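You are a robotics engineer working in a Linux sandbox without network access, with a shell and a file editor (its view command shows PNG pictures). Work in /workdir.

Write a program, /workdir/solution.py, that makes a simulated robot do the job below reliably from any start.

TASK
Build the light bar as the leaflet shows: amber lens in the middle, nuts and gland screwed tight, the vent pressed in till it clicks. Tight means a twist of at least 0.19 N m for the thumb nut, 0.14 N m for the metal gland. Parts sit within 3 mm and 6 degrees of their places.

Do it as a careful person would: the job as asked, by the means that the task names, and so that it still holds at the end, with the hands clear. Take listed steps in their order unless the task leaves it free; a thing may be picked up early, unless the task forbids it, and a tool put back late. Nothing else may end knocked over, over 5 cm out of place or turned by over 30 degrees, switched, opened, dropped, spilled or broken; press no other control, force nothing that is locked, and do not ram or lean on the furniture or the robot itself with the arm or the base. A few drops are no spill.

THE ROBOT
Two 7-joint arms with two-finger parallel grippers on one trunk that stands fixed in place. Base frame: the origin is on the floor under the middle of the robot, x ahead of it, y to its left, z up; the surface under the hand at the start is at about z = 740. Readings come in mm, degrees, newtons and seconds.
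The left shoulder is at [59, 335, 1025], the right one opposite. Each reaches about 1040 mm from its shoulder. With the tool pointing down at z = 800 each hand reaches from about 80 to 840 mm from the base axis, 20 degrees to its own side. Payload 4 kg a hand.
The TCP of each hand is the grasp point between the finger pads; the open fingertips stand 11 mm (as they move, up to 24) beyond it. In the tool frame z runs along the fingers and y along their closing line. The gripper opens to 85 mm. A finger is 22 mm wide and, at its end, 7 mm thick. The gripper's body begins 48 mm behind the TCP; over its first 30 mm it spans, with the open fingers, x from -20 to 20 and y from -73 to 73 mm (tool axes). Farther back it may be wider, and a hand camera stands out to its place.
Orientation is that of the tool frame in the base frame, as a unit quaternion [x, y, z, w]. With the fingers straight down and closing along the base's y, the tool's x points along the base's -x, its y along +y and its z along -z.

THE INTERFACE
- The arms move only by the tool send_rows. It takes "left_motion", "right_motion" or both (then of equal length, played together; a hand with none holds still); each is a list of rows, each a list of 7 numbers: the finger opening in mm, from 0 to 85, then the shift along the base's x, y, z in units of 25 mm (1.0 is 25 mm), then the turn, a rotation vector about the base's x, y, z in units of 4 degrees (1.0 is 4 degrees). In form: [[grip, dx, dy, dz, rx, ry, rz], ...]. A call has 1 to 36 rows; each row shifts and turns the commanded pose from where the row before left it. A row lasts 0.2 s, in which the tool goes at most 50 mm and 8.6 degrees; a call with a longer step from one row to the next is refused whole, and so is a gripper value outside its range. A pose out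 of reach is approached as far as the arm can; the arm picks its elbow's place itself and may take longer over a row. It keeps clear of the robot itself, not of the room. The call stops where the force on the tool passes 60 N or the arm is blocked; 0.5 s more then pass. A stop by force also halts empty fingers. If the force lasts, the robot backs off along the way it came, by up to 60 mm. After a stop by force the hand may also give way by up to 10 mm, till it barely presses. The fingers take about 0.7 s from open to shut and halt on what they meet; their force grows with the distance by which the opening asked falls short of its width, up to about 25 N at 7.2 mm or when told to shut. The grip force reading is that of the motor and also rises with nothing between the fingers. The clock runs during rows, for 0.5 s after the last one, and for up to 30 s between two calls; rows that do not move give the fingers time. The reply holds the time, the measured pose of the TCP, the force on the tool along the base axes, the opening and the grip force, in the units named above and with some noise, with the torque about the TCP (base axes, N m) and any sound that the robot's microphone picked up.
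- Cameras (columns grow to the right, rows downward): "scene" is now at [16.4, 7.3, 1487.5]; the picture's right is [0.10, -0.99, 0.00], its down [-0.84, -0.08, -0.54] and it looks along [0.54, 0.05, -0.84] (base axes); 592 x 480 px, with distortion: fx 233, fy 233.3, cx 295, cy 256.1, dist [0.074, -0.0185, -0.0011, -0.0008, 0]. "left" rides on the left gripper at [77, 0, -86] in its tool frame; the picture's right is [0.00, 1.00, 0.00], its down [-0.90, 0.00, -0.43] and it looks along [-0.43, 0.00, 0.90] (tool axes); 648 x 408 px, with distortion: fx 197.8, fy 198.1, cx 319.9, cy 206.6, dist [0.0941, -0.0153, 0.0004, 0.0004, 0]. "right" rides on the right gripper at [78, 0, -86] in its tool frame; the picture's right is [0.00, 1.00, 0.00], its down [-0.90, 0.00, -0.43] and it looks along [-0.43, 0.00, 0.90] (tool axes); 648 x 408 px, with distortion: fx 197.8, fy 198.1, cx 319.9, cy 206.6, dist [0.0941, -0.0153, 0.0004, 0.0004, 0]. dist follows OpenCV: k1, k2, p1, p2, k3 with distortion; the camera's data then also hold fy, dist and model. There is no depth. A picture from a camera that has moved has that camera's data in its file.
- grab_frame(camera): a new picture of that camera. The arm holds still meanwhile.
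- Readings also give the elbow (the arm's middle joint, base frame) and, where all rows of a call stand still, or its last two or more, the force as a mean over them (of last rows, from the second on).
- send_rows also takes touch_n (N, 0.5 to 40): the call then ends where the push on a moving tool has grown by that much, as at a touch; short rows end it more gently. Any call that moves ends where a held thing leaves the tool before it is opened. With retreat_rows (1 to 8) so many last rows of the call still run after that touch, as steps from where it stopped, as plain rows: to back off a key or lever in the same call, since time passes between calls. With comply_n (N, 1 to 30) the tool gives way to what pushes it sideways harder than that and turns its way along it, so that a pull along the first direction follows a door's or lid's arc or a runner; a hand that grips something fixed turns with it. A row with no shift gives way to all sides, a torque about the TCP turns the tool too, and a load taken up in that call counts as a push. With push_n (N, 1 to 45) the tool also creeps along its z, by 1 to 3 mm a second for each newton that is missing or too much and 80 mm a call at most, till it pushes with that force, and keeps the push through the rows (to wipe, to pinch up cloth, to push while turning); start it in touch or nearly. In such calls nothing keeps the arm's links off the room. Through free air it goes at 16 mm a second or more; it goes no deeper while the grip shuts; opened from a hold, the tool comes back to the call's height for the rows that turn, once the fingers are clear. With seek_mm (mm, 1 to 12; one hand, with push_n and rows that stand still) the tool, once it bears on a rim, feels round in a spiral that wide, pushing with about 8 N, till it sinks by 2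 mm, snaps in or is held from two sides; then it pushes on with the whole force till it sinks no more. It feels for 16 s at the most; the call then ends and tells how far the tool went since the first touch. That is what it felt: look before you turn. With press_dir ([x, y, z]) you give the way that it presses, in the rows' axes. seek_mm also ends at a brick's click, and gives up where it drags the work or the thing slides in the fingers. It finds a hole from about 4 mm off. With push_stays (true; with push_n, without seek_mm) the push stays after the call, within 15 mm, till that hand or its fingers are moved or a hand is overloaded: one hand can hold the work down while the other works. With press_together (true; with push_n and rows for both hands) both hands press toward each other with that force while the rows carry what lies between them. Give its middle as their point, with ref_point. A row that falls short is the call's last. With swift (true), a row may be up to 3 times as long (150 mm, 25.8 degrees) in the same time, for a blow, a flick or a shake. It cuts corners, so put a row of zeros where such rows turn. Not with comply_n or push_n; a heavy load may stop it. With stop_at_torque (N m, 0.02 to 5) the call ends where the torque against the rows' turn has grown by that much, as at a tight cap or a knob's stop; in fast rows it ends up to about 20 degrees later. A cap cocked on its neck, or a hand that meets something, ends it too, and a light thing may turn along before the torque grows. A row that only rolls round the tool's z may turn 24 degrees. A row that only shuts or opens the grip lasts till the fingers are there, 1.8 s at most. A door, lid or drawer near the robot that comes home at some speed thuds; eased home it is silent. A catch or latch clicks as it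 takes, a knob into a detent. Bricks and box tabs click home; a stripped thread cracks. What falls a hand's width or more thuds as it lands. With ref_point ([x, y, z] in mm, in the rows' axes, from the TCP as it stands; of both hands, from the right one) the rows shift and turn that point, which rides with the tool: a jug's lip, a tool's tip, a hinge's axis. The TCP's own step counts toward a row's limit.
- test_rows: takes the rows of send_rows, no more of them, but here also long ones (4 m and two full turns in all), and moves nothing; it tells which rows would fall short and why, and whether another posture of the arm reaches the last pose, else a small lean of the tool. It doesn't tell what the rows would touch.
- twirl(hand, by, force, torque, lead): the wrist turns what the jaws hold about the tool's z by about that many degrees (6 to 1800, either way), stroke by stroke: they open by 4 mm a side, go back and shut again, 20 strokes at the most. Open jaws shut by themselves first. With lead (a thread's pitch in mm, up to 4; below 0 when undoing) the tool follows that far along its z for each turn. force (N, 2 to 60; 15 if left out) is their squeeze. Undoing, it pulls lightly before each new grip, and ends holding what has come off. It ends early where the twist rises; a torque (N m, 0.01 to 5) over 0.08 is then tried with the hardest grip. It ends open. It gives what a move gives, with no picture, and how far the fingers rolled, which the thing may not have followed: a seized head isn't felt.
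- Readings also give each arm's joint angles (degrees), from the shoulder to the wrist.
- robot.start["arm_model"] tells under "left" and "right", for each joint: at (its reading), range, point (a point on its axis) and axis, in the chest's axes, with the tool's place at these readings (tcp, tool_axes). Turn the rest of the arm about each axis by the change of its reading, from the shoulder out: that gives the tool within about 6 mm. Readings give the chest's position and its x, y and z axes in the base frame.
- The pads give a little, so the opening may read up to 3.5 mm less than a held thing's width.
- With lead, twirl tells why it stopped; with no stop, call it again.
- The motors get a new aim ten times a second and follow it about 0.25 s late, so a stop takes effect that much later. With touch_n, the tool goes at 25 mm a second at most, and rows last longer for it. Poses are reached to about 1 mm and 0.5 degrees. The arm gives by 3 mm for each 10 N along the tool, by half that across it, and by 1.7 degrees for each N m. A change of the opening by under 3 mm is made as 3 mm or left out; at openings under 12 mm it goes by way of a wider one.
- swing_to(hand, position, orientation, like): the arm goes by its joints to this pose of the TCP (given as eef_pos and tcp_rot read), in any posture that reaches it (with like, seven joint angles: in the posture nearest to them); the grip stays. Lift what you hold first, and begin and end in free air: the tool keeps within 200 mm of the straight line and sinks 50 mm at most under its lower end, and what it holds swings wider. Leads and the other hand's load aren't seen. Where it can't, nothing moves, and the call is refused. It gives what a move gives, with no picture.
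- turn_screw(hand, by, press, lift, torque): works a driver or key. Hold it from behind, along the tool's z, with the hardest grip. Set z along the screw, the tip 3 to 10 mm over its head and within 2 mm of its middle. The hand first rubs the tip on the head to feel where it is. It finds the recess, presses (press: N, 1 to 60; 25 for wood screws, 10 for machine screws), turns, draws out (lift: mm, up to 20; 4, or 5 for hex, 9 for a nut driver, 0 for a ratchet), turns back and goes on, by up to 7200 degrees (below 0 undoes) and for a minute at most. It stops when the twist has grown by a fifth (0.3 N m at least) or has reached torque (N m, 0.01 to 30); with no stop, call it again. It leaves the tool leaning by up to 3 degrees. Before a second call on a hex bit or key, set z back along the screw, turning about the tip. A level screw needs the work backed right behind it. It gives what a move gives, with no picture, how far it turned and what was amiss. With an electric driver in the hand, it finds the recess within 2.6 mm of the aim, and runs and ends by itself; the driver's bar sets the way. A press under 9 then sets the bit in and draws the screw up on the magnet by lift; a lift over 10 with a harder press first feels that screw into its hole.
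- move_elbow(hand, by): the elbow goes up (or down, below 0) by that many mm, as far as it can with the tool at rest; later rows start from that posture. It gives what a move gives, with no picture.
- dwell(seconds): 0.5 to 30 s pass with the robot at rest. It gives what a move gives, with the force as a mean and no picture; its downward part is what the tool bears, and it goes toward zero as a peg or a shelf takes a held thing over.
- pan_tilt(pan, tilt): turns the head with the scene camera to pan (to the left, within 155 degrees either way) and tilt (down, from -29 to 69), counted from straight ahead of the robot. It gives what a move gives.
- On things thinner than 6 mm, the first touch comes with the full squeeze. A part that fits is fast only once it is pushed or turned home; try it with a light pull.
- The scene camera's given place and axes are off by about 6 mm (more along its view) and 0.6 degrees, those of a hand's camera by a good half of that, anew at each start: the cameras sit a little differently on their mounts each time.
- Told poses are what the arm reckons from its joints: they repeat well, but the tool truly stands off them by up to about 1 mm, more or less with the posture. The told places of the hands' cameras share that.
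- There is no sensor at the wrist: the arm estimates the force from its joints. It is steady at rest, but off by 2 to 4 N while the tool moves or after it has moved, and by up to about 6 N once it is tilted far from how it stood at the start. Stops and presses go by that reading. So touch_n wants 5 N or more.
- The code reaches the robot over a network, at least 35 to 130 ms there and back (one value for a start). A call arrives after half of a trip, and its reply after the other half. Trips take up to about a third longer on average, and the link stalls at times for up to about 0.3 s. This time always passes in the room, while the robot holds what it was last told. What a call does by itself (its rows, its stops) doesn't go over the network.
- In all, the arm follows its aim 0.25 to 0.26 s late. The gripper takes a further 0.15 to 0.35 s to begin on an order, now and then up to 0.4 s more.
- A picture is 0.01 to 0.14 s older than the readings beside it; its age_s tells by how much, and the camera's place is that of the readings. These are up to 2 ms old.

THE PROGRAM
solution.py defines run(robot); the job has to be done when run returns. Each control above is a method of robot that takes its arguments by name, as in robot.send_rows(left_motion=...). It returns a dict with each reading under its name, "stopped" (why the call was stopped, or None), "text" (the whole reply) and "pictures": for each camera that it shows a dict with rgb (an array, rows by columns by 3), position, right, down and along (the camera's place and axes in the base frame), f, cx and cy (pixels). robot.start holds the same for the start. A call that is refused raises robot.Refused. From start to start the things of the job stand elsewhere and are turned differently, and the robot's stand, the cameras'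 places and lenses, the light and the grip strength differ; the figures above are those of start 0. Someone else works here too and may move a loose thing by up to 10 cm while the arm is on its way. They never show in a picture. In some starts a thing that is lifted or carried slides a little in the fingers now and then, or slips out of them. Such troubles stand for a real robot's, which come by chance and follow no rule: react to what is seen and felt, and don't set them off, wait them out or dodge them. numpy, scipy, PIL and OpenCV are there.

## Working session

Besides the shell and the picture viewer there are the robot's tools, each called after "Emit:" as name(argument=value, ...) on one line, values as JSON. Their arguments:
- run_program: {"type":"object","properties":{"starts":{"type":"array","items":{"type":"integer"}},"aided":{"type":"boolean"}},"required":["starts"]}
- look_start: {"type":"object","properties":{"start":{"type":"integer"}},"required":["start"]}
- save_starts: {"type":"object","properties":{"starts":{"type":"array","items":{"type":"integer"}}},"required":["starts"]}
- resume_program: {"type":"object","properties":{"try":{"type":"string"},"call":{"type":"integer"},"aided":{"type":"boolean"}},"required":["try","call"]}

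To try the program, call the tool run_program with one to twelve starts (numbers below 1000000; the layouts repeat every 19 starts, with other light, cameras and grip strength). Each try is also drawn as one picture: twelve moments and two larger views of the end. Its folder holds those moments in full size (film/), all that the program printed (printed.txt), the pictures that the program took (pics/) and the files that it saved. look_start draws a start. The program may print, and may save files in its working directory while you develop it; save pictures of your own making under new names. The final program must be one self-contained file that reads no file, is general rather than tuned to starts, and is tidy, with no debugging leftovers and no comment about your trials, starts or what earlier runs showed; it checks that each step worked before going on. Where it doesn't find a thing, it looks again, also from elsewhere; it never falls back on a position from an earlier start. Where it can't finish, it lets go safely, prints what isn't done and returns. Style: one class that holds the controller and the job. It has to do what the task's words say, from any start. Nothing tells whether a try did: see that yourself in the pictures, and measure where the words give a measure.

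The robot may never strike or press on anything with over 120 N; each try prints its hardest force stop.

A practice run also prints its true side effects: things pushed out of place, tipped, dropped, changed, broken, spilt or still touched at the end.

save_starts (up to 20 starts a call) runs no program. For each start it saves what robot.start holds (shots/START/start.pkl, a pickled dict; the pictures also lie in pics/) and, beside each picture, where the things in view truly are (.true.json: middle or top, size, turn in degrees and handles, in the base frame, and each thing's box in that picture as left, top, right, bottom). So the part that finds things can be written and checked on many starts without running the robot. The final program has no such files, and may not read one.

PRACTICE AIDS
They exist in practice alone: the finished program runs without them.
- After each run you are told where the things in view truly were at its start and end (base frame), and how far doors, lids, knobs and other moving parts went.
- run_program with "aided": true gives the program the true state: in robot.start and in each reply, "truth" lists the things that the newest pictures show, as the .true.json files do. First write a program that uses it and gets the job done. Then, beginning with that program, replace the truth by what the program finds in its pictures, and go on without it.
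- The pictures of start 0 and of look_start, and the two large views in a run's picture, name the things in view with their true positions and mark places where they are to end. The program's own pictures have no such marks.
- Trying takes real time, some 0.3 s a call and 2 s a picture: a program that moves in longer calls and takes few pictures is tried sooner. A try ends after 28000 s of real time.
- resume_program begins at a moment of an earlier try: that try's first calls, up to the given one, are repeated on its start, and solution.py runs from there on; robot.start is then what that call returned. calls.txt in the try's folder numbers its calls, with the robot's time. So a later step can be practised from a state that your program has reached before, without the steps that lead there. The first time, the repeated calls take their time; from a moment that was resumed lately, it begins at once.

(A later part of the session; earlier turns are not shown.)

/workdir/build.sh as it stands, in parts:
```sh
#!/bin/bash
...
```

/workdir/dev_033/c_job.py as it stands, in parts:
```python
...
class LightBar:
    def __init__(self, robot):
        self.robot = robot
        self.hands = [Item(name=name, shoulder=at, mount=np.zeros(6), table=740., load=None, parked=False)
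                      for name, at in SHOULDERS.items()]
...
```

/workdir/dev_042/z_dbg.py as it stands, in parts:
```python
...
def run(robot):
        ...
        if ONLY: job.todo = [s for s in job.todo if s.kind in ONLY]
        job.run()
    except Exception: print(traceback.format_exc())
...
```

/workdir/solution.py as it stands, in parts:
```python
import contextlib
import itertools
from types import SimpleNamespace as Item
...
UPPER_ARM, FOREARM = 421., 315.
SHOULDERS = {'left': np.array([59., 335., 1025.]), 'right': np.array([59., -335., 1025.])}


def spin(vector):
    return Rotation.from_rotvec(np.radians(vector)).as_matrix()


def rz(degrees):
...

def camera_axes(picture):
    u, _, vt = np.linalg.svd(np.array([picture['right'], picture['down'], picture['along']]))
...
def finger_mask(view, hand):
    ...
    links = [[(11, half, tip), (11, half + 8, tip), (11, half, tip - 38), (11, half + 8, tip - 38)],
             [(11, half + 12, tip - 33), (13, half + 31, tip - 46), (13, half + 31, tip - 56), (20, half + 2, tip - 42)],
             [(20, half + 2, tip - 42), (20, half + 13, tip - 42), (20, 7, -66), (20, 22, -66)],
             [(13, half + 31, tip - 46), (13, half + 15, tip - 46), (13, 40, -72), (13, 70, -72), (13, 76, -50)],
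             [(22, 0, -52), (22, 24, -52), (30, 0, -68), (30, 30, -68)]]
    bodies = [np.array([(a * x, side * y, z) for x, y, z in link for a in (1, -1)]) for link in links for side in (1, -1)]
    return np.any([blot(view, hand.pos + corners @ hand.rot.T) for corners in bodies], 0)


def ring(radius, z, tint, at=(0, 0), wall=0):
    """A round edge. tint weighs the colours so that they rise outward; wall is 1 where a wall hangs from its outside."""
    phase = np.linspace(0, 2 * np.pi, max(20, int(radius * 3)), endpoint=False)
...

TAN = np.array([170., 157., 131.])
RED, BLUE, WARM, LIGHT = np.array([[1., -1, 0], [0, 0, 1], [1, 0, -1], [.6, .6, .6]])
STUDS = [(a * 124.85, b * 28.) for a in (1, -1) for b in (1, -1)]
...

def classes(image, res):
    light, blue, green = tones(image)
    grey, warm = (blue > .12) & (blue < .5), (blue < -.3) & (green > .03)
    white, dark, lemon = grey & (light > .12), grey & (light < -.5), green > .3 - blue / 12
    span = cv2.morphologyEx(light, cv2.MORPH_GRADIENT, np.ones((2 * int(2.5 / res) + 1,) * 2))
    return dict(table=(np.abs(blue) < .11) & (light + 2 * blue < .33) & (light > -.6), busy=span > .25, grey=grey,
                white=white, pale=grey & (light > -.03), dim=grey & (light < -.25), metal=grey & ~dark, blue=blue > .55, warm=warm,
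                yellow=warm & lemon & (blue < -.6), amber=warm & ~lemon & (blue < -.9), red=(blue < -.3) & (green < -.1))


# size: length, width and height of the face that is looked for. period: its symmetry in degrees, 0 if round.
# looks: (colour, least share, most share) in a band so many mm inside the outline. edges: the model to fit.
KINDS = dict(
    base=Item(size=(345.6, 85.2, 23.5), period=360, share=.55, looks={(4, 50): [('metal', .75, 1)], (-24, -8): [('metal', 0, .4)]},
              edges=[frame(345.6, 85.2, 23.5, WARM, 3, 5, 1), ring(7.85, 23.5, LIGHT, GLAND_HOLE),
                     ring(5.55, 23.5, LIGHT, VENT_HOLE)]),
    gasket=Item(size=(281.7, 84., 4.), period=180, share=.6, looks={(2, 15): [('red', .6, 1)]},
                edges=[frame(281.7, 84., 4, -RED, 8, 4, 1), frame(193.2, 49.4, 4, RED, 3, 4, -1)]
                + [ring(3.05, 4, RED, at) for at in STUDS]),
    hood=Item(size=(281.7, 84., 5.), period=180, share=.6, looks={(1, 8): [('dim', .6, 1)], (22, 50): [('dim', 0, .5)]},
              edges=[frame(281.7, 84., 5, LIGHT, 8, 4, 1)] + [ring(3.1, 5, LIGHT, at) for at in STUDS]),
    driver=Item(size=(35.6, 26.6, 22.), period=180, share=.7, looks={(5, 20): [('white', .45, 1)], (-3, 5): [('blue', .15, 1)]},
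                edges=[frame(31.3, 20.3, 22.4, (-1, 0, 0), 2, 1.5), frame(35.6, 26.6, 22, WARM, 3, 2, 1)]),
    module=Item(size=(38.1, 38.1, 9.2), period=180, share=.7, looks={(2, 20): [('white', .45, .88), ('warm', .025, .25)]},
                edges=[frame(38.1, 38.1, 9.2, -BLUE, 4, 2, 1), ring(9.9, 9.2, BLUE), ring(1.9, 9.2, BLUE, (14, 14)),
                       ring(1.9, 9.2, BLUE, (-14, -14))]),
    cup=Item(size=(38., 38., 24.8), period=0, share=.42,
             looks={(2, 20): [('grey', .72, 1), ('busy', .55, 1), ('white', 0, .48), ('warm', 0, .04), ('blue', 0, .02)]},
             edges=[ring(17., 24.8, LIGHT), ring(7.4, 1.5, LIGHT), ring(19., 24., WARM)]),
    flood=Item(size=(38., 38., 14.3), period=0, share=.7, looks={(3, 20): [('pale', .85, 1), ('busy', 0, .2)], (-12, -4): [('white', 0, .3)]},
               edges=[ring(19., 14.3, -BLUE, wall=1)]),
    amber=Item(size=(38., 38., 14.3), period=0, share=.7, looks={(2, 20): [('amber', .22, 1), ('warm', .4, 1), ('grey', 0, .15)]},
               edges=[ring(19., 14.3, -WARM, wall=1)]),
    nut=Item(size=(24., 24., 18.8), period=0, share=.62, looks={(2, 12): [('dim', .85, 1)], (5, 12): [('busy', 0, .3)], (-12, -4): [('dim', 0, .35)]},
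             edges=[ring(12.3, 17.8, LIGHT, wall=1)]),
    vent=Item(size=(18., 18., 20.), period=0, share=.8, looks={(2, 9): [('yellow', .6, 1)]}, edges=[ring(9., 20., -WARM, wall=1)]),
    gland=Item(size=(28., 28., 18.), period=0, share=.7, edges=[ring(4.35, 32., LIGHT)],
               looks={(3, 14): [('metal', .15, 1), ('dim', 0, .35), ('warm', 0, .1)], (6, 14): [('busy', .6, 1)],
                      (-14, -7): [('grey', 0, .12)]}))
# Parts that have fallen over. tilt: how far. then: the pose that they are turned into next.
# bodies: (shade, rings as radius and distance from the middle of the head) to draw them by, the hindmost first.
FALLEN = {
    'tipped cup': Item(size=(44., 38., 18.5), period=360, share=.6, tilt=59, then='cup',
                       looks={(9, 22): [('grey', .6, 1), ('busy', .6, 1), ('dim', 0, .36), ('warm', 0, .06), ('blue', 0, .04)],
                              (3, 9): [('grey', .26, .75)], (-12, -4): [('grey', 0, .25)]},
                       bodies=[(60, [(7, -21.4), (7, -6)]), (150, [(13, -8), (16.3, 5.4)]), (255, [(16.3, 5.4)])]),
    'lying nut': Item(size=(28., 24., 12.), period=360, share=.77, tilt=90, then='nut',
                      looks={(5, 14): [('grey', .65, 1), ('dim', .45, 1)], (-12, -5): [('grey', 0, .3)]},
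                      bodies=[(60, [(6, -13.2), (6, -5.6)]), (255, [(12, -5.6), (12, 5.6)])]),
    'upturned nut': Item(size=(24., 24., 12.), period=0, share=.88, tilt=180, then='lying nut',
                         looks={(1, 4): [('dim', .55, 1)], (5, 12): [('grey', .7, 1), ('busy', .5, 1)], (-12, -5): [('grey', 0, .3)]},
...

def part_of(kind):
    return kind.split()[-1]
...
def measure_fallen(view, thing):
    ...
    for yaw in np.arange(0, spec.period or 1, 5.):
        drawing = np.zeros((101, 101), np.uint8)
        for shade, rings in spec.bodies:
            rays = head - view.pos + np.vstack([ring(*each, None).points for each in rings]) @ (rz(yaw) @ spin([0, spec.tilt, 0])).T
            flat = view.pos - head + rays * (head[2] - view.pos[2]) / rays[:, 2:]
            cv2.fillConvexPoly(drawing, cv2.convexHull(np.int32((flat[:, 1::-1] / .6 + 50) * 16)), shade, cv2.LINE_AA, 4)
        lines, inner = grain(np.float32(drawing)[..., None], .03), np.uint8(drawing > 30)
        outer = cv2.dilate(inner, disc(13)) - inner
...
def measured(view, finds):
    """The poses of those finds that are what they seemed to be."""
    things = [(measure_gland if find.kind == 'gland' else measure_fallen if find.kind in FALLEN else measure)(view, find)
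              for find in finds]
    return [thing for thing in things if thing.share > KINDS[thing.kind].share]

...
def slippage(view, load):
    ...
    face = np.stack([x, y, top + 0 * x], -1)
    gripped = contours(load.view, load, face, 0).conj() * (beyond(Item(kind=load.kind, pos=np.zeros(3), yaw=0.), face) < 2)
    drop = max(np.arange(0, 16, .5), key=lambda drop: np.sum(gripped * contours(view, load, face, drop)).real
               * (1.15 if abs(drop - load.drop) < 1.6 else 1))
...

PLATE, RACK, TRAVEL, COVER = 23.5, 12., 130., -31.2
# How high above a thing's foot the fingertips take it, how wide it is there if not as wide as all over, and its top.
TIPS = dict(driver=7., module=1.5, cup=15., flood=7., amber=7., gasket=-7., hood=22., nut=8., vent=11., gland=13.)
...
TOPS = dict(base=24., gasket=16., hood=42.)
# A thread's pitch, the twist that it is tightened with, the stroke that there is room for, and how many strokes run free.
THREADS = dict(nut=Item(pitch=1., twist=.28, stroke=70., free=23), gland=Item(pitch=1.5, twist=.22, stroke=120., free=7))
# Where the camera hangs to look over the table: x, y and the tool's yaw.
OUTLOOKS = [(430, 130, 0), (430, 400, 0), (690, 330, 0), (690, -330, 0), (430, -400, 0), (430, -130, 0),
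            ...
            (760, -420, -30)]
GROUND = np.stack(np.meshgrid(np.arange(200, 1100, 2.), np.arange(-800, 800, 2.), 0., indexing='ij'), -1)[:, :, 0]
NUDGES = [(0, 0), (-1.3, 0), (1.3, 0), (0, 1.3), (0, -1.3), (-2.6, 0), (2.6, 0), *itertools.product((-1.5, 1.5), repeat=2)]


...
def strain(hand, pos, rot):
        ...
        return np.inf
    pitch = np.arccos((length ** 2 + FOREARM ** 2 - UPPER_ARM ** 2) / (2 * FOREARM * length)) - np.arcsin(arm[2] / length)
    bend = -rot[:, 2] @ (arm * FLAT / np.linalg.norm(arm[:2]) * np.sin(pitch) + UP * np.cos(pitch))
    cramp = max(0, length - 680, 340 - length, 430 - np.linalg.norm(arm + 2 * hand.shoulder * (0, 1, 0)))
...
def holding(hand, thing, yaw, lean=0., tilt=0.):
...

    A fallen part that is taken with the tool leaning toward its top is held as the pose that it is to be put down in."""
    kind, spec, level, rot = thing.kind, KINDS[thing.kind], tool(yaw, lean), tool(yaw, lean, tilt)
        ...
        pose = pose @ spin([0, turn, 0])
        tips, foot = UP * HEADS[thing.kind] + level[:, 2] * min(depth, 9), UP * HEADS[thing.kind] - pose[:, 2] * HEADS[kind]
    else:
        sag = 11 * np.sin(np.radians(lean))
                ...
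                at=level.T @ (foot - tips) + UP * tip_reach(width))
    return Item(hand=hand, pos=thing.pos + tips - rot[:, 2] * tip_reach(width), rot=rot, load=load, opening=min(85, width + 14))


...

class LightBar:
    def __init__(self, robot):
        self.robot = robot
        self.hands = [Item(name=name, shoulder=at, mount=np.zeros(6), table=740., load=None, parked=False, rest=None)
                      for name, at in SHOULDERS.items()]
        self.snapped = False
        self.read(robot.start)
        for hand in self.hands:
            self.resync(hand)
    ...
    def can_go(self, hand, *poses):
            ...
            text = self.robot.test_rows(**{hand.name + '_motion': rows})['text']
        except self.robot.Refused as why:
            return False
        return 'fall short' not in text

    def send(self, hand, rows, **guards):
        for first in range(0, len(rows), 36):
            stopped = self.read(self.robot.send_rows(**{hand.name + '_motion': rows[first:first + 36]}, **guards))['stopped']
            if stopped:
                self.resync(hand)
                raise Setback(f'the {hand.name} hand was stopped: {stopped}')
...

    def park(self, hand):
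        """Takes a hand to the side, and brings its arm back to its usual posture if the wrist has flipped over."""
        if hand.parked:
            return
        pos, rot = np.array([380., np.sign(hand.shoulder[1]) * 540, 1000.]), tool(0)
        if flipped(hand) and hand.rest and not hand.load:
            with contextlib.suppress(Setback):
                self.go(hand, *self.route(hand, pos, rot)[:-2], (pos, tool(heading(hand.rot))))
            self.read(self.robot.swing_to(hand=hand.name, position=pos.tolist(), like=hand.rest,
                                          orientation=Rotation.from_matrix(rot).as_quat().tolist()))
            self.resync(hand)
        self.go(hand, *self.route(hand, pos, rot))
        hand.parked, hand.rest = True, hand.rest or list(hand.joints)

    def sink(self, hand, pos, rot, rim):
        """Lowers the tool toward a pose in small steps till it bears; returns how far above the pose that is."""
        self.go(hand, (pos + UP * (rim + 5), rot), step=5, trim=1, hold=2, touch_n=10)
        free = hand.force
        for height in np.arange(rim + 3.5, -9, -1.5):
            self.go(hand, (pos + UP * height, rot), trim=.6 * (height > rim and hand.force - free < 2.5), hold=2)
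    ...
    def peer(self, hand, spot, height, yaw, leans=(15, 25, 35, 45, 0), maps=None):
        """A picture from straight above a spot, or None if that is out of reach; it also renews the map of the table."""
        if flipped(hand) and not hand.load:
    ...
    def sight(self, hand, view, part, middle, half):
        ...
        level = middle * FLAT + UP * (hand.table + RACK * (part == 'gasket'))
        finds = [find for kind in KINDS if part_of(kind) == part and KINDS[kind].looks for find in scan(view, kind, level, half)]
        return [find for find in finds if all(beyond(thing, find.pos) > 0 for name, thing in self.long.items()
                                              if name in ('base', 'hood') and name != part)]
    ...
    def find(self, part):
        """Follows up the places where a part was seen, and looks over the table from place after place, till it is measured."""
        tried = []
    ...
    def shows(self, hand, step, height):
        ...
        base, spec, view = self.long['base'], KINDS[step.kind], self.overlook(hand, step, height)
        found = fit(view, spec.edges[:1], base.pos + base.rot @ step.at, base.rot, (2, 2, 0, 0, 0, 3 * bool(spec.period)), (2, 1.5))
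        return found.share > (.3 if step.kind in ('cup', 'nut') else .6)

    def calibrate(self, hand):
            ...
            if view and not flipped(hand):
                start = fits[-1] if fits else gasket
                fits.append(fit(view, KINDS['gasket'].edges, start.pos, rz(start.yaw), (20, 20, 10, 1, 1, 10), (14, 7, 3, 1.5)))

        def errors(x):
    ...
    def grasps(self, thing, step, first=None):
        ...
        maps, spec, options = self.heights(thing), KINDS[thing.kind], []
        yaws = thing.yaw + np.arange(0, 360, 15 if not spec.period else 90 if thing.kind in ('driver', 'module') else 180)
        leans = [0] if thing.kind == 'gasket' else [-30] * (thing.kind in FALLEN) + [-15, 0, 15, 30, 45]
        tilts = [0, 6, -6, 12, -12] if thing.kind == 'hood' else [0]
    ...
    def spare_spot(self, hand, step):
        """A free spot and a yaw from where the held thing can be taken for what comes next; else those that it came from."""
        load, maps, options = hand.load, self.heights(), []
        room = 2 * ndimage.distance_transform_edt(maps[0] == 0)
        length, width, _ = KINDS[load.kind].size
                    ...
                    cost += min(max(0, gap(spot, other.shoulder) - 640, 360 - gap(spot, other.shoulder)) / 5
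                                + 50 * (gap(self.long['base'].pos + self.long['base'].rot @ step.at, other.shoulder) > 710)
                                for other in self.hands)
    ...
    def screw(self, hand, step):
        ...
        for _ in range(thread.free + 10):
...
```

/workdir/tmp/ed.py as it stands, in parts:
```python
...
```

```bash
cd /workdir && cat > tmp/e_tidy.py <<'E'
from ed import *
edit(A,[
('import contextlib\n','''"""Builds the light bar: driver, LED modules, cups, lenses, gasket, hood, thumb nuts, gland and vent, in that order.

Everything is found with the hand cameras, which are first calibrated on the gasket. Each part is measured from close
above, taken, lowered onto its place by touch and checked there. Lengths are in mm and angles in degrees.
"""
import contextlib
'''),
('''SHOULDERS = {'left': np.array([59., 335., 1025.]), 'right': np.array([59., -335., 1025.])}

''','''SHOULDERS = {'left': np.array([59., 335., 1025.]), 'right': np.array([59., -335., 1025.])}
# The joint angles of either arm when it is parked at the side with its elbow up.
POSTURE = [-33., 13., 0., 100., 0., 66., 33.]


# Geometry
'''),
('''def camera_axes(picture):''','''# Cameras and edge models

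def camera_axes(picture):'''),
('''             [(11, half + 12, tip - 33), (13, half + 31, tip - 46), (13, half + 31, tip - 56), (20, half + 2, tip - 42)],
''','''             [(11, half + 12, tip - 33), (13, half + 31, tip - 46), (13, half + 31, tip - 56),
              (20, half + 2, tip - 42)],
'''),
('''    bodies = [np.array([(a * x, side * y, z) for x, y, z in link for a in (1, -1)]) for link in links for side in (1, -1)]
''','''    bodies = [np.array([(a * x, side * y, z) for x, y, z in link for a in (1, -1)])
              for link in links for side in (1, -1)]
'''),
('''    """A round edge. tint weighs the colours so that they rise outward; wall is 1 where a wall hangs from its outside."""''',
 '''    """A round edge. tint weighs the colours so that they rise outward; wall is 1 or -1 if one hangs out- or inside."""'''),
])
edit(B,[
('''TAN = np.array([170., 157., 131.])
''','''# Recognising the parts

TAN = np.array([170., 157., 131.])
'''),
('''def classes(image, res):
''','''def classes(image, res):
    """Masks of the colours that tell the parts apart; res is the size of a pixel."""
'''),
(between(B,"    return dict(table=(np.abs(blue)","\n\n\n# size:"),
'''    return dict(table=(np.abs(blue) < .11) & (light + 2 * blue < .33) & (light > -.6), busy=span > .25,
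                grey=grey, white=white, pale=grey & (light > -.03), dim=grey & (light < -.25), metal=grey & ~dark,
                warm=warm, yellow=warm & lemon & (blue < -.6), amber=warm & ~lemon & (blue < -.9),
                blue=blue > .55, red=(blue < -.3) & (green < -.1))'''),
(between(B,"# size: length","def part_of"),
'''# size: length, width and height of the face that is looked for. period: its symmetry in degrees, 0 if round.
# looks: (colour, least share, most share) in a band so many mm inside the outline.
# edges: the model to fit. share: how much of it has to be found.
KINDS = dict(
    base=Item(size=(345.6, 85.2, 23.5), period=360, share=.55,
              looks={(4, 50): [('metal', .75, 1)], (-24, -8): [('metal', 0, .4)]},
              edges=[frame(345.6, 85.2, 23.5, WARM, 3, 5, 1), ring(7.85, 23.5, LIGHT, GLAND_HOLE),
                     ring(5.55, 23.5, LIGHT, VENT_HOLE)]),
    gasket=Item(size=(281.7, 84., 4.), period=180, share=.6,
                looks={(2, 15): [('red', .6, 1)]},
                edges=[frame(281.7, 84., 4, -RED, 8, 4, 1), frame(193.2, 49.4, 4, RED, 3, 4, -1),
                       *(ring(3.05, 4, RED, at) for at in STUDS)]),
    hood=Item(size=(281.7, 84., 5.), period=180, share=.6,
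              looks={(1, 8): [('dim', .6, 1)], (22, 50): [('dim', 0, .5)]},
              edges=[frame(281.7, 84., 5, LIGHT, 8, 4, 1), *(ring(3.1, 5, LIGHT, at) for at in STUDS)]),
    driver=Item(size=(35.6, 26.6, 22.), period=180, share=.7,
                looks={(5, 20): [('white', .45, 1)], (-3, 5): [('blue', .15, 1)]},
                edges=[frame(31.3, 20.3, 22.4, (-1, 0, 0), 2, 1.5), frame(35.6, 26.6, 22, WARM, 3, 2, 1)]),
    module=Item(size=(38.1, 38.1, 9.2), period=180, share=.7,
                looks={(2, 20): [('white', .45, .88), ('warm', .025, .25)]},
                edges=[frame(38.1, 38.1, 9.2, -BLUE, 4, 2, 1), ring(9.9, 9.2, BLUE), ring(1.9, 9.2, BLUE, (14, 14)),
                       ring(1.9, 9.2, BLUE, (-14, -14))]),
    cup=Item(size=(38., 38., 24.8), period=0, share=.42,
             looks={(2, 20): [('grey', .72, 1), ('busy', .55, 1), ('white', 0, .48), ('warm', 0, .04),
                              ('blue', 0, .02)]},
             edges=[ring(17., 24.8, LIGHT), ring(7.4, 1.5, LIGHT), ring(19., 24., WARM)]),
    flood=Item(size=(38., 38., 14.3), period=0, share=.7,
               looks={(3, 20): [('pale', .85, 1), ('busy', 0, .2)], (-12, -4): [('white', 0, .3)]},
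               edges=[ring(19., 14.3, -BLUE, wall=1)]),
    amber=Item(size=(38., 38., 14.3), period=0, share=.7,
               looks={(2, 20): [('amber', .22, 1), ('warm', .4, 1), ('grey', 0, .15)]},
               edges=[ring(19., 14.3, -WARM, wall=1)]),
    nut=Item(size=(24., 24., 18.8), period=0, share=.62,
             looks={(2, 12): [('dim', .85, 1)], (5, 12): [('busy', 0, .3)], (-12, -4): [('dim', 0, .35)]},
             edges=[ring(12.3, 17.8, LIGHT, wall=1)]),
    vent=Item(size=(18., 18., 20.), period=0, share=.8,
              looks={(2, 9): [('yellow', .6, 1)]},
              edges=[ring(9., 20., -WARM, wall=1)]),
    gland=Item(size=(28., 28., 18.), period=0, share=.7,
               looks={(3, 14): [('metal', .15, 1), ('dim', 0, .35), ('warm', 0, .1)], (6, 14): [('busy', .6, 1)],
                      (-14, -7): [('grey', 0, .12)]},
               edges=[ring(4.35, 32., LIGHT)]))
# Parts that have fallen over. tilt: how far. then: the pose that they are turned into next.
# bodies: (shade, rings as radius and distance from the middle of the head) to draw them by, the hindmost first.
FALLEN = {
    'tipped cup': Item(size=(44., 38., 18.5), period=360, share=.6, tilt=59, then='cup',
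                       looks={(9, 22): [('grey', .6, 1), ('busy', .6, 1), ('dim', 0, .36), ('warm', 0, .06),
                                        ('blue', 0, .04)],
                              (3, 9): [('grey', .26, .75)], (-12, -4): [('grey', 0, .25)]},
                       bodies=[(60, [(7, -21.4), (7, -6)]), (150, [(13, -8), (16.3, 5.4)]), (255, [(16.3, 5.4)])]),
    'lying nut': Item(size=(28., 24., 12.), period=360, share=.77, tilt=90, then='nut',
                      looks={(5, 14): [('grey', .65, 1), ('dim', .45, 1)], (-12, -5): [('grey', 0, .3)]},
                      bodies=[(60, [(6, -13.2), (6, -5.6)]), (255, [(12, -5.6), (12, 5.6)])]),
    'upturned nut': Item(size=(24., 24., 12.), period=0, share=.88, tilt=180, then='lying nut',
                         looks={(1, 4): [('dim', .55, 1)], (5, 12): [('grey', .7, 1), ('busy', .5, 1)],
                                (-12, -5): [('grey', 0, .3)]},
                         bodies=[(255, [(12, -5.6), (12, 5.6)]), (100, [(6.5, -13.2)]), (255, [(3, -13.2)])]),
    'lying vent': Item(size=(28., 18., 9.), period=360, share=.68, tilt=90, then='vent',
                       looks={(7, 14): [('yellow', .6, 1)]},
                       bodies=[(60, [(4.5, -13.7), (4.5, -6.2)]), (255, [(9, -6.2), (9, 6.2)])]),
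    'lying gland': Item(size=(32., 28., 18.), period=360, share=.85, tilt=90, then='gland', looks={})}
KINDS.update(FALLEN)
# How high the middle of a part's head is above the table.
HEADS = {'cup': 19.4, 'tipped cup': 18.5, 'nut': 13.2, 'lying nut': 12., 'upturned nut': 5.6,
         'vent': 13.7, 'lying vent': 9., 'gland': 16., 'lying gland': 12.}
# A gland on its side, x toward its dome: (weight, x from, x to, |y| from, |y| to) for brightness and for blueness.
LYING = ([(-1.3, -5.5, -3, 7, 12), (.65, -9.5, -6.5, 7, 12), (.65, -2, 2, 7, 12), (.5, 10, 14, 0, 7),
          (-.5, -15, -11, 0, 12)],
         [(4, -10, 12, 0, 6.5), (-2, -10, 12, 8, 12), (-1, 18, 21, 0, 7), (-1, -21, -18, 0, 7)])


'''),
('''        drawing = np.zeros((101, 101), np.uint8)
''','''        drawing, rot = np.zeros((101, 101), np.uint8), rz(yaw) @ spin([0, spec.tilt, 0])
'''),
('''for each in rings]) @ (rz(yaw) @ spin([0, spec.tilt, 0])).T
''','''for each in rings]) @ rot.T
'''),
('''            cv2.fillConvexPoly(drawing, cv2.convexHull(np.int32((flat[:, 1::-1] / .6 + 50) * 16)), shade, cv2.LINE_AA, 4)
''','''            outline = cv2.convexHull(np.int32((flat[:, 1::-1] / .6 + 50) * 16))
            cv2.fillConvexPoly(drawing, outline, shade, cv2.LINE_AA, 4)
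'''),
('''    things = [(measure_gland if find.kind == 'gland' else measure_fallen if find.kind in FALLEN else measure)(view, find)
              for find in finds]
''','''    ways = {**dict.fromkeys(FALLEN, measure_fallen), 'gland': measure_gland}
    things = [ways.get(find.kind, measure)(view, find) for find in finds]
'''),
('''    gripped = contours(load.view, load, face, 0).conj() * (beyond(Item(kind=load.kind, pos=np.zeros(3), yaw=0.), face) < 2)
''','''    inside = beyond(Item(kind=load.kind, pos=np.zeros(3), yaw=0.), face) < 2
    gripped = contours(load.view, load, face, 0).conj() * inside
'''),
])
edit(C,[
('''PLATE, RACK, TRAVEL, COVER = 23.5, 12., 130., -31.2
''','''# The leaflet, and what an arm can do

# The height of the base's plate, of the gasket's rack and of safe travel, and where the cover sits along the base.
PLATE, RACK, TRAVEL, COVER = 23.5, 12., 130., -31.2
'''),
('''# A thread's pitch, the twist that it is tightened with, the stroke that there is room for, and how many strokes run free.
THREADS = dict(nut=Item(pitch=1., twist=.28, stroke=70., free=23), gland=Item(pitch=1.5, twist=.22, stroke=120., free=7))
''','''# A thread's pitch, the twist that tightens it, the stroke that there is room for, and how many strokes run free.
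THREADS = dict(nut=Item(pitch=1., twist=.28, stroke=70., free=23),
               gland=Item(pitch=1.5, twist=.22, stroke=120., free=7))
'''),
('''GROUND = np.stack(''','''# The cells of the maps of the table.
GROUND = np.stack('''),
('''NUDGES = [(0, 0), (-1.3, 0), (1.3, 0), (0, 1.3), (0, -1.3), (-2.6, 0), (2.6, 0), *itertools.product((-1.5, 1.5), repeat=2)]
''','''# The sideways offsets at which a part is tried in its place.
NUDGES = [(0, 0), (-1.3, 0), (1.3, 0), (0, 1.3), (0, -1.3), (-2.6, 0), (2.6, 0),
          *itertools.product((-1.5, 1.5), repeat=2)]
'''),
('''    pitch = np.arccos((length ** 2 + FOREARM ** 2 - UPPER_ARM ** 2) / (2 * FOREARM * length)) - np.arcsin(arm[2] / length)
''','''    corner = np.arccos((length ** 2 + FOREARM ** 2 - UPPER_ARM ** 2) / (2 * FOREARM * length))
    pitch = corner - np.arcsin(arm[2] / length)
'''),
('''    A fallen part that is taken with the tool leaning toward its top is held as the pose that it is to be put down in."""''',
'''    A fallen part that is taken with the tool leaning toward its top is held as the pose that it is turned into.
    """'''),
('''        tips, foot = UP * HEADS[thing.kind] + level[:, 2] * min(depth, 9), UP * HEADS[thing.kind] - pose[:, 2] * HEADS[kind]
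''','''        tips = UP * HEADS[thing.kind] + level[:, 2] * min(depth, 9)
        foot = UP * HEADS[thing.kind] - pose[:, 2] * HEADS[kind]
'''),
('''    return Item(hand=hand, pos=thing.pos + tips - rot[:, 2] * tip_reach(width), rot=rot, load=load, opening=min(85, width + 14))
''','''    pos = thing.pos + tips - rot[:, 2] * tip_reach(width)
    return Item(hand=hand, pos=pos, rot=rot, load=load, opening=min(85, width + 14))
'''),
('''class LightBar:
''','''class LightBar:
    """The controller and the job.

    leads are places where a part may lie, long holds the measured poses of the base, the gasket and the hood, and
    ground tells for each cell of the table whether it was seen free (1) or taken (-1).
    """

'''),
(''', load=None, parked=False, rest=None)''',''', load=None, parked=False)'''),
('''        except self.robot.Refused as why:
            print('   refused', why)  #dbg
''','''        except self.robot.Refused:
'''),
('''            stopped = self.read(self.robot.send_rows(**{hand.name + '_motion': rows[first:first + 36]}, **guards))['stopped']
            if stopped:
''','''            reply = self.read(self.robot.send_rows(**{hand.name + '_motion': rows[first:first + 36]}, **guards))
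            if stopped := reply['stopped']:
'''),
(between(C,"    def park(self, hand):","    def sink("),
'''    def park(self, hand):
        """Takes a hand to the side, and there brings its arm back to its usual posture."""
        if hand.parked:
            return
        pos, rot = np.array([380., np.sign(hand.shoulder[1]) * 540, 1000.]), tool(0)
        if flipped(hand) and not hand.load:
            with contextlib.suppress(Setback):
                self.go(hand, *self.route(hand, pos, rot)[:-2], (pos, tool(heading(hand.rot))))
        else:
            self.go(hand, *self.route(hand, pos, rot))
        if (flipped(hand) or np.abs(np.subtract(hand.joints, POSTURE)).max() > 45) and not hand.load:
            print('   unflip', hand.name, hand.joints)  #dbg
            self.read(self.robot.swing_to(hand=hand.name, position=pos.tolist(), like=POSTURE,
                                          orientation=Rotation.from_matrix(rot).as_quat().tolist()))
            print('   unflipped', hand.pos, hand.joints)  #dbg
            self.resync(hand)
        hand.parked = True

'''),
('''        """A picture from straight above a spot, or None if that is out of reach; it also renews the map of the table."""''',
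 '''        """A picture from straight above a spot, which also renews the map of the table; None if out of reach."""'''),
('''        finds = [find for kind in KINDS if part_of(kind) == part and KINDS[kind].looks for find in scan(view, kind, level, half)]
''','''        kinds = [kind for kind in KINDS if part_of(kind) == part and KINDS[kind].looks]
        finds = [find for kind in kinds for find in scan(view, kind, level, half)]
'''),
('''        """Follows up the places where a part was seen, and looks over the table from place after place, till it is measured."""''',
 '''        """Follows up where a part was seen, and looks over the table from place after place, till it is measured."""'''),
('''        found = fit(view, spec.edges[:1], base.pos + base.rot @ step.at, base.rot, (2, 2, 0, 0, 0, 3 * bool(spec.period)), (2, 1.5))
''','''        slack = (2, 2, 0, 0, 0, 3 * bool(spec.period))
        found = fit(view, spec.edges[:1], base.pos + base.rot @ step.at, base.rot, slack, (2, 1.5))
'''),
('''                start = fits[-1] if fits else gasket
                fits.append(fit(view, KINDS['gasket'].edges, start.pos, rz(start.yaw), (20, 20, 10, 1, 1, 10), (14, 7, 3, 1.5)))
''','''                start, slack = fits[-1] if fits else gasket, (20, 20, 10, 1, 1, 10)
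                fits.append(fit(view, KINDS['gasket'].edges, start.pos, rz(start.yaw), slack, (14, 7, 3, 1.5)))
'''),
('''        yaws = thing.yaw + np.arange(0, 360, 15 if not spec.period else 90 if thing.kind in ('driver', 'module') else 180)
''','''        spacing = 15 if not spec.period else 90 if thing.kind in ('driver', 'module') else 180
        yaws = thing.yaw + np.arange(0, 360, spacing)
'''),
('''        """A free spot and a yaw from where the held thing can be taken for what comes next; else those that it came from."""
        load, maps, options = hand.load, self.heights(), []
''','''        """A free spot and a yaw from where the held thing can be taken for what comes next; else where it came from."""
        load, base, maps, options = hand.load, self.long['base'], self.heights(), []
'''),
('''(gap(self.long['base'].pos + self.long['base'].rot @ step.at, other.shoulder) > 710)''','''(gap(base.pos + base.rot @ step.at, other.shoulder) > 710)'''),
('''            reply = self.read(self.robot.twirl(hand=hand.name, by=thread.stroke, force=30, torque=thread.twist, lead=thread.pitch))
''','''            reply = self.read(self.robot.twirl(hand=hand.name, by=thread.stroke, force=30, torque=thread.twist,
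                                               lead=thread.pitch))
'''),
])
E
cd tmp && python3 e_tidy.py && cd .. && ./build.sh final && awk 'length>120{print FNR": "$0}' solution.py; sed -n 1,30p solution.py; grep -n "rest\b" solution.py
```

```text
1173 solution.py
"""Builds the light bar: driver, LED modules, cups, lenses, gasket, hood, thumb nuts, gland and vent, in that order.

Everything is found with the hand cameras, which are first calibrated on the gasket. Each part is measured from close
above, taken, lowered onto its place by touch and checked there. Lengths are in mm and angles in degrees.
"""
import contextlib
import itertools
from types import SimpleNamespace as Item

import cv2
import numpy as np
from scipy import ndimage
from scipy.optimize import least_squares
from scipy.spatial.transform import Rotation

UP = np.array([0., 0., 1.])
FLAT = np.array([1., 1., 0.])
CAMERA_AT = np.array([77., 0., -86.])
WRIST_AT = np.array([0., 0., -309.5])
UPPER_ARM, FOREARM = 421., 315.
SHOULDERS = {'left': np.array([59., 335., 1025.]), 'right': np.array([59., -335., 1025.])}
# The joint angles of either arm when it is parked at the side with its elbow up.
POSTURE = [-33., 13., 0., 100., 0., 66., 33.]


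# Geometry

def spin(vector):
    return Rotation.from_rotvec(np.radians(vector)).as_matrix()

142:    slopes = ndimage.gaussian_filter1d(colours, 3., axis=1, order=1, mode='nearest') * 4
223:    plain = np.abs(green - np.percentile(green, 50, method='nearest')) < .12
224:    cast = np.percentile(blue[plain], 20, method='nearest')
227:        cast = np.percentile(blue[table], 50, method='nearest')
637:            rest = angles(rz(-swing) @ goal_rot @ rot.T)
638:            count = int(max(np.linalg.norm(goal - pos) / step, (abs(swing) + np.linalg.norm(rest)) / turn)) + 1
639:            stages = [rz(swing * k) @ spin(rest * k) for k in np.linspace(0, 1, count + 1)]
```

```bash
cd /workdir && ./build.sh && echo "ONLY = ('driver',)" >> solution.py
```

```text
1237 solution.py
```

Emit:
run_program(starts=[73])

```text
start 73: the program ran to its end; ended at 938 s after 490 calls; force stops 0; side effects: none; picture: runs/044_start73/film.png
truly, at the start (base frame, mm): finned lamp base middle [582.0, -51.0, 759.0], turned -90.0 degrees; potted driver middle [487.0, 124.0, 751.0], turned 89.0 degrees; led module middle [395.0, 189.0, 744.0], turned 73.0 degrees; reflector cup middle [651.0, 465.0, 752.0], turned -92.0 degrees; flood lens middle [455.0, 434.0, 749.0], turned -109.0 degrees; led module middle [497.0, 258.0, 744.0], turned -158.0 degrees; reflector cup middle [681.0, 109.0, 752.0], turned -169.0 degrees; amber lens middle [642.0, 225.0, 749.0], turned 17.0 degrees; led module middle [531.0, 182.0, 744.0], turned 98.0 degrees; reflector cup middle [767.0, 199.0, 752.0], turned 37.0 degrees; flood lens middle [596.0, 161.0, 749.0], turned 165.0 degrees; lamp gasket middle [445.0, -50.0, 754.0], turned -90.0 degrees; lamp hood middle [698.0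, -105.0, 761.0], turned -89.0 degrees; thumb nut middle [397.0, -443.0, 749.0], turned 126.0 degrees; thumb nut middle [687.0, -436.0, 749.0], turned 107.0 degrees; thumb nut middle [403.0, -260.0, 749.0], turned 1.0 degrees
truly, at the end (base frame, mm): finned lamp base middle [582.0, -51.0, 759.0], turned -90.0 degrees; potted driver middle [487.0, 124.0, 751.0], turned 89.0 degrees; led module middle [395.0, 189.0, 744.0], turned 73.0 degrees; reflector cup middle [651.0, 465.0, 752.0], turned -92.0 degrees; flood lens middle [455.0, 434.0, 749.0], turned -109.0 degrees; led module middle [497.0, 258.0, 744.0], turned -158.0 degrees; reflector cup middle [681.0, 109.0, 752.0], turned -169.0 degrees; amber lens middle [642.0, 225.0, 749.0], turned 17.0 degrees; led module middle [531.0, 182.0, 744.0], turned 98.0 degrees; reflector cup middle [767.0, 199.0, 752.0], turned 37.0 degrees; flood lens middle [596.0, 161.0, 749.0], turned 165.0 degrees; lamp gasket middle [445.0, -50.0, 754.0], turned -90.0 degrees; lamp hood middle [698.0, -105.0, 761.0], turned -89.0 degrees; thumb nut middle [397.0, -443.0, 749.0], turned 126.0 degrees; thumb nut middle [687.0, -436.0, 749.0], turned 107.0 degrees; thumb nut middle [403.0, -260.0, 749.0], turned 1.0 degrees
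10 setbacks; Not done: driver
```

```bash
cd /workdir && cut -c1-200 runs/044_start73/dev.txt | grep -v "no: " | head -12; ./build.sh && echo "ONLY = ('driver', 'gasket')" >> solution.py && sed -i "s/        job.run()/        job.build = lambda step: None; job.run()/" solution.py
```

```text
   unflip left [120.1, -13.9, 151.4, 101.6, 6.9, 66.3, -151.0]
   unflipped [ 379.9  539.7 1000.4] [-30.4, 12.7, 3.7, 100.8, -0.8, 66.4, 34.0]
   [0 survey]   [1 survey]   [2 survey]   unflip left [8.7, 17.6, 55.6, 101.7, -15.6, 69.1, 51.6]
   unflipped [ 380.2  540.5 1000.3] [-32.3, 13.1, 1.3, 100.3, -0.1, 66.8, 33.5]
   [3 survey]   [4 survey]   [5 survey]   [6 survey]   [7 survey]   [8 survey]   unflip right [-79.6, 25.8, -66.0, 98.8, 24.5, 71.9, 7.7]
   unflipped [ 380.2 -540.  1000.1] [-33.7, 13.2, -0.3, 100.2, 0.0, 66.8, 33.5]
   [9 survey]   [10 survey]   [11 survey]   [12 survey]   [13 survey]Setback: no gasket in sight
   [14 survey]   [15 survey]   unflip left [15.1, 20.3, 65.7, 102.2, -19.9, 70.3, 56.1]
   unflipped [380.1 540.1 999.5] [-32.5, 13.0, 1.1, 100.6, -0.1, 66.3, 33.8]
   [16 survey]   [17 survey]   [18 survey]   [19 survey]   [20 survey]   [21 survey]   unflip right [-80.1, 26.0, -67.0, 99.4, 25.5, 71.5, 6.6]
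   unflipped [ 379.8 -539.8 1000.1] [-33.3, 13.1, 0.3, 100.4, -0.2, 66.8, 33.5]
   [22 survey]   [23 survey]   [24 survey]   [25 survey]   [26 survey]   [27 survey]Setback: no gasket in sight
1237 solution.py
```

```bash
cd /workdir && ./build.sh final && python3 -c "
import solution; print(solution.LightBar)" && grep -n "print\|dbg\|open(" solution.py; rm -rf __pycache__
```

```text
1173 solution.py
<class 'solution.LightBar'>
1156:                print('Setback:', why)
1169:        print('Not done: ' + ', '.join(step.kind for step in self.todo) if self.todo else 'The light bar is built.')
```

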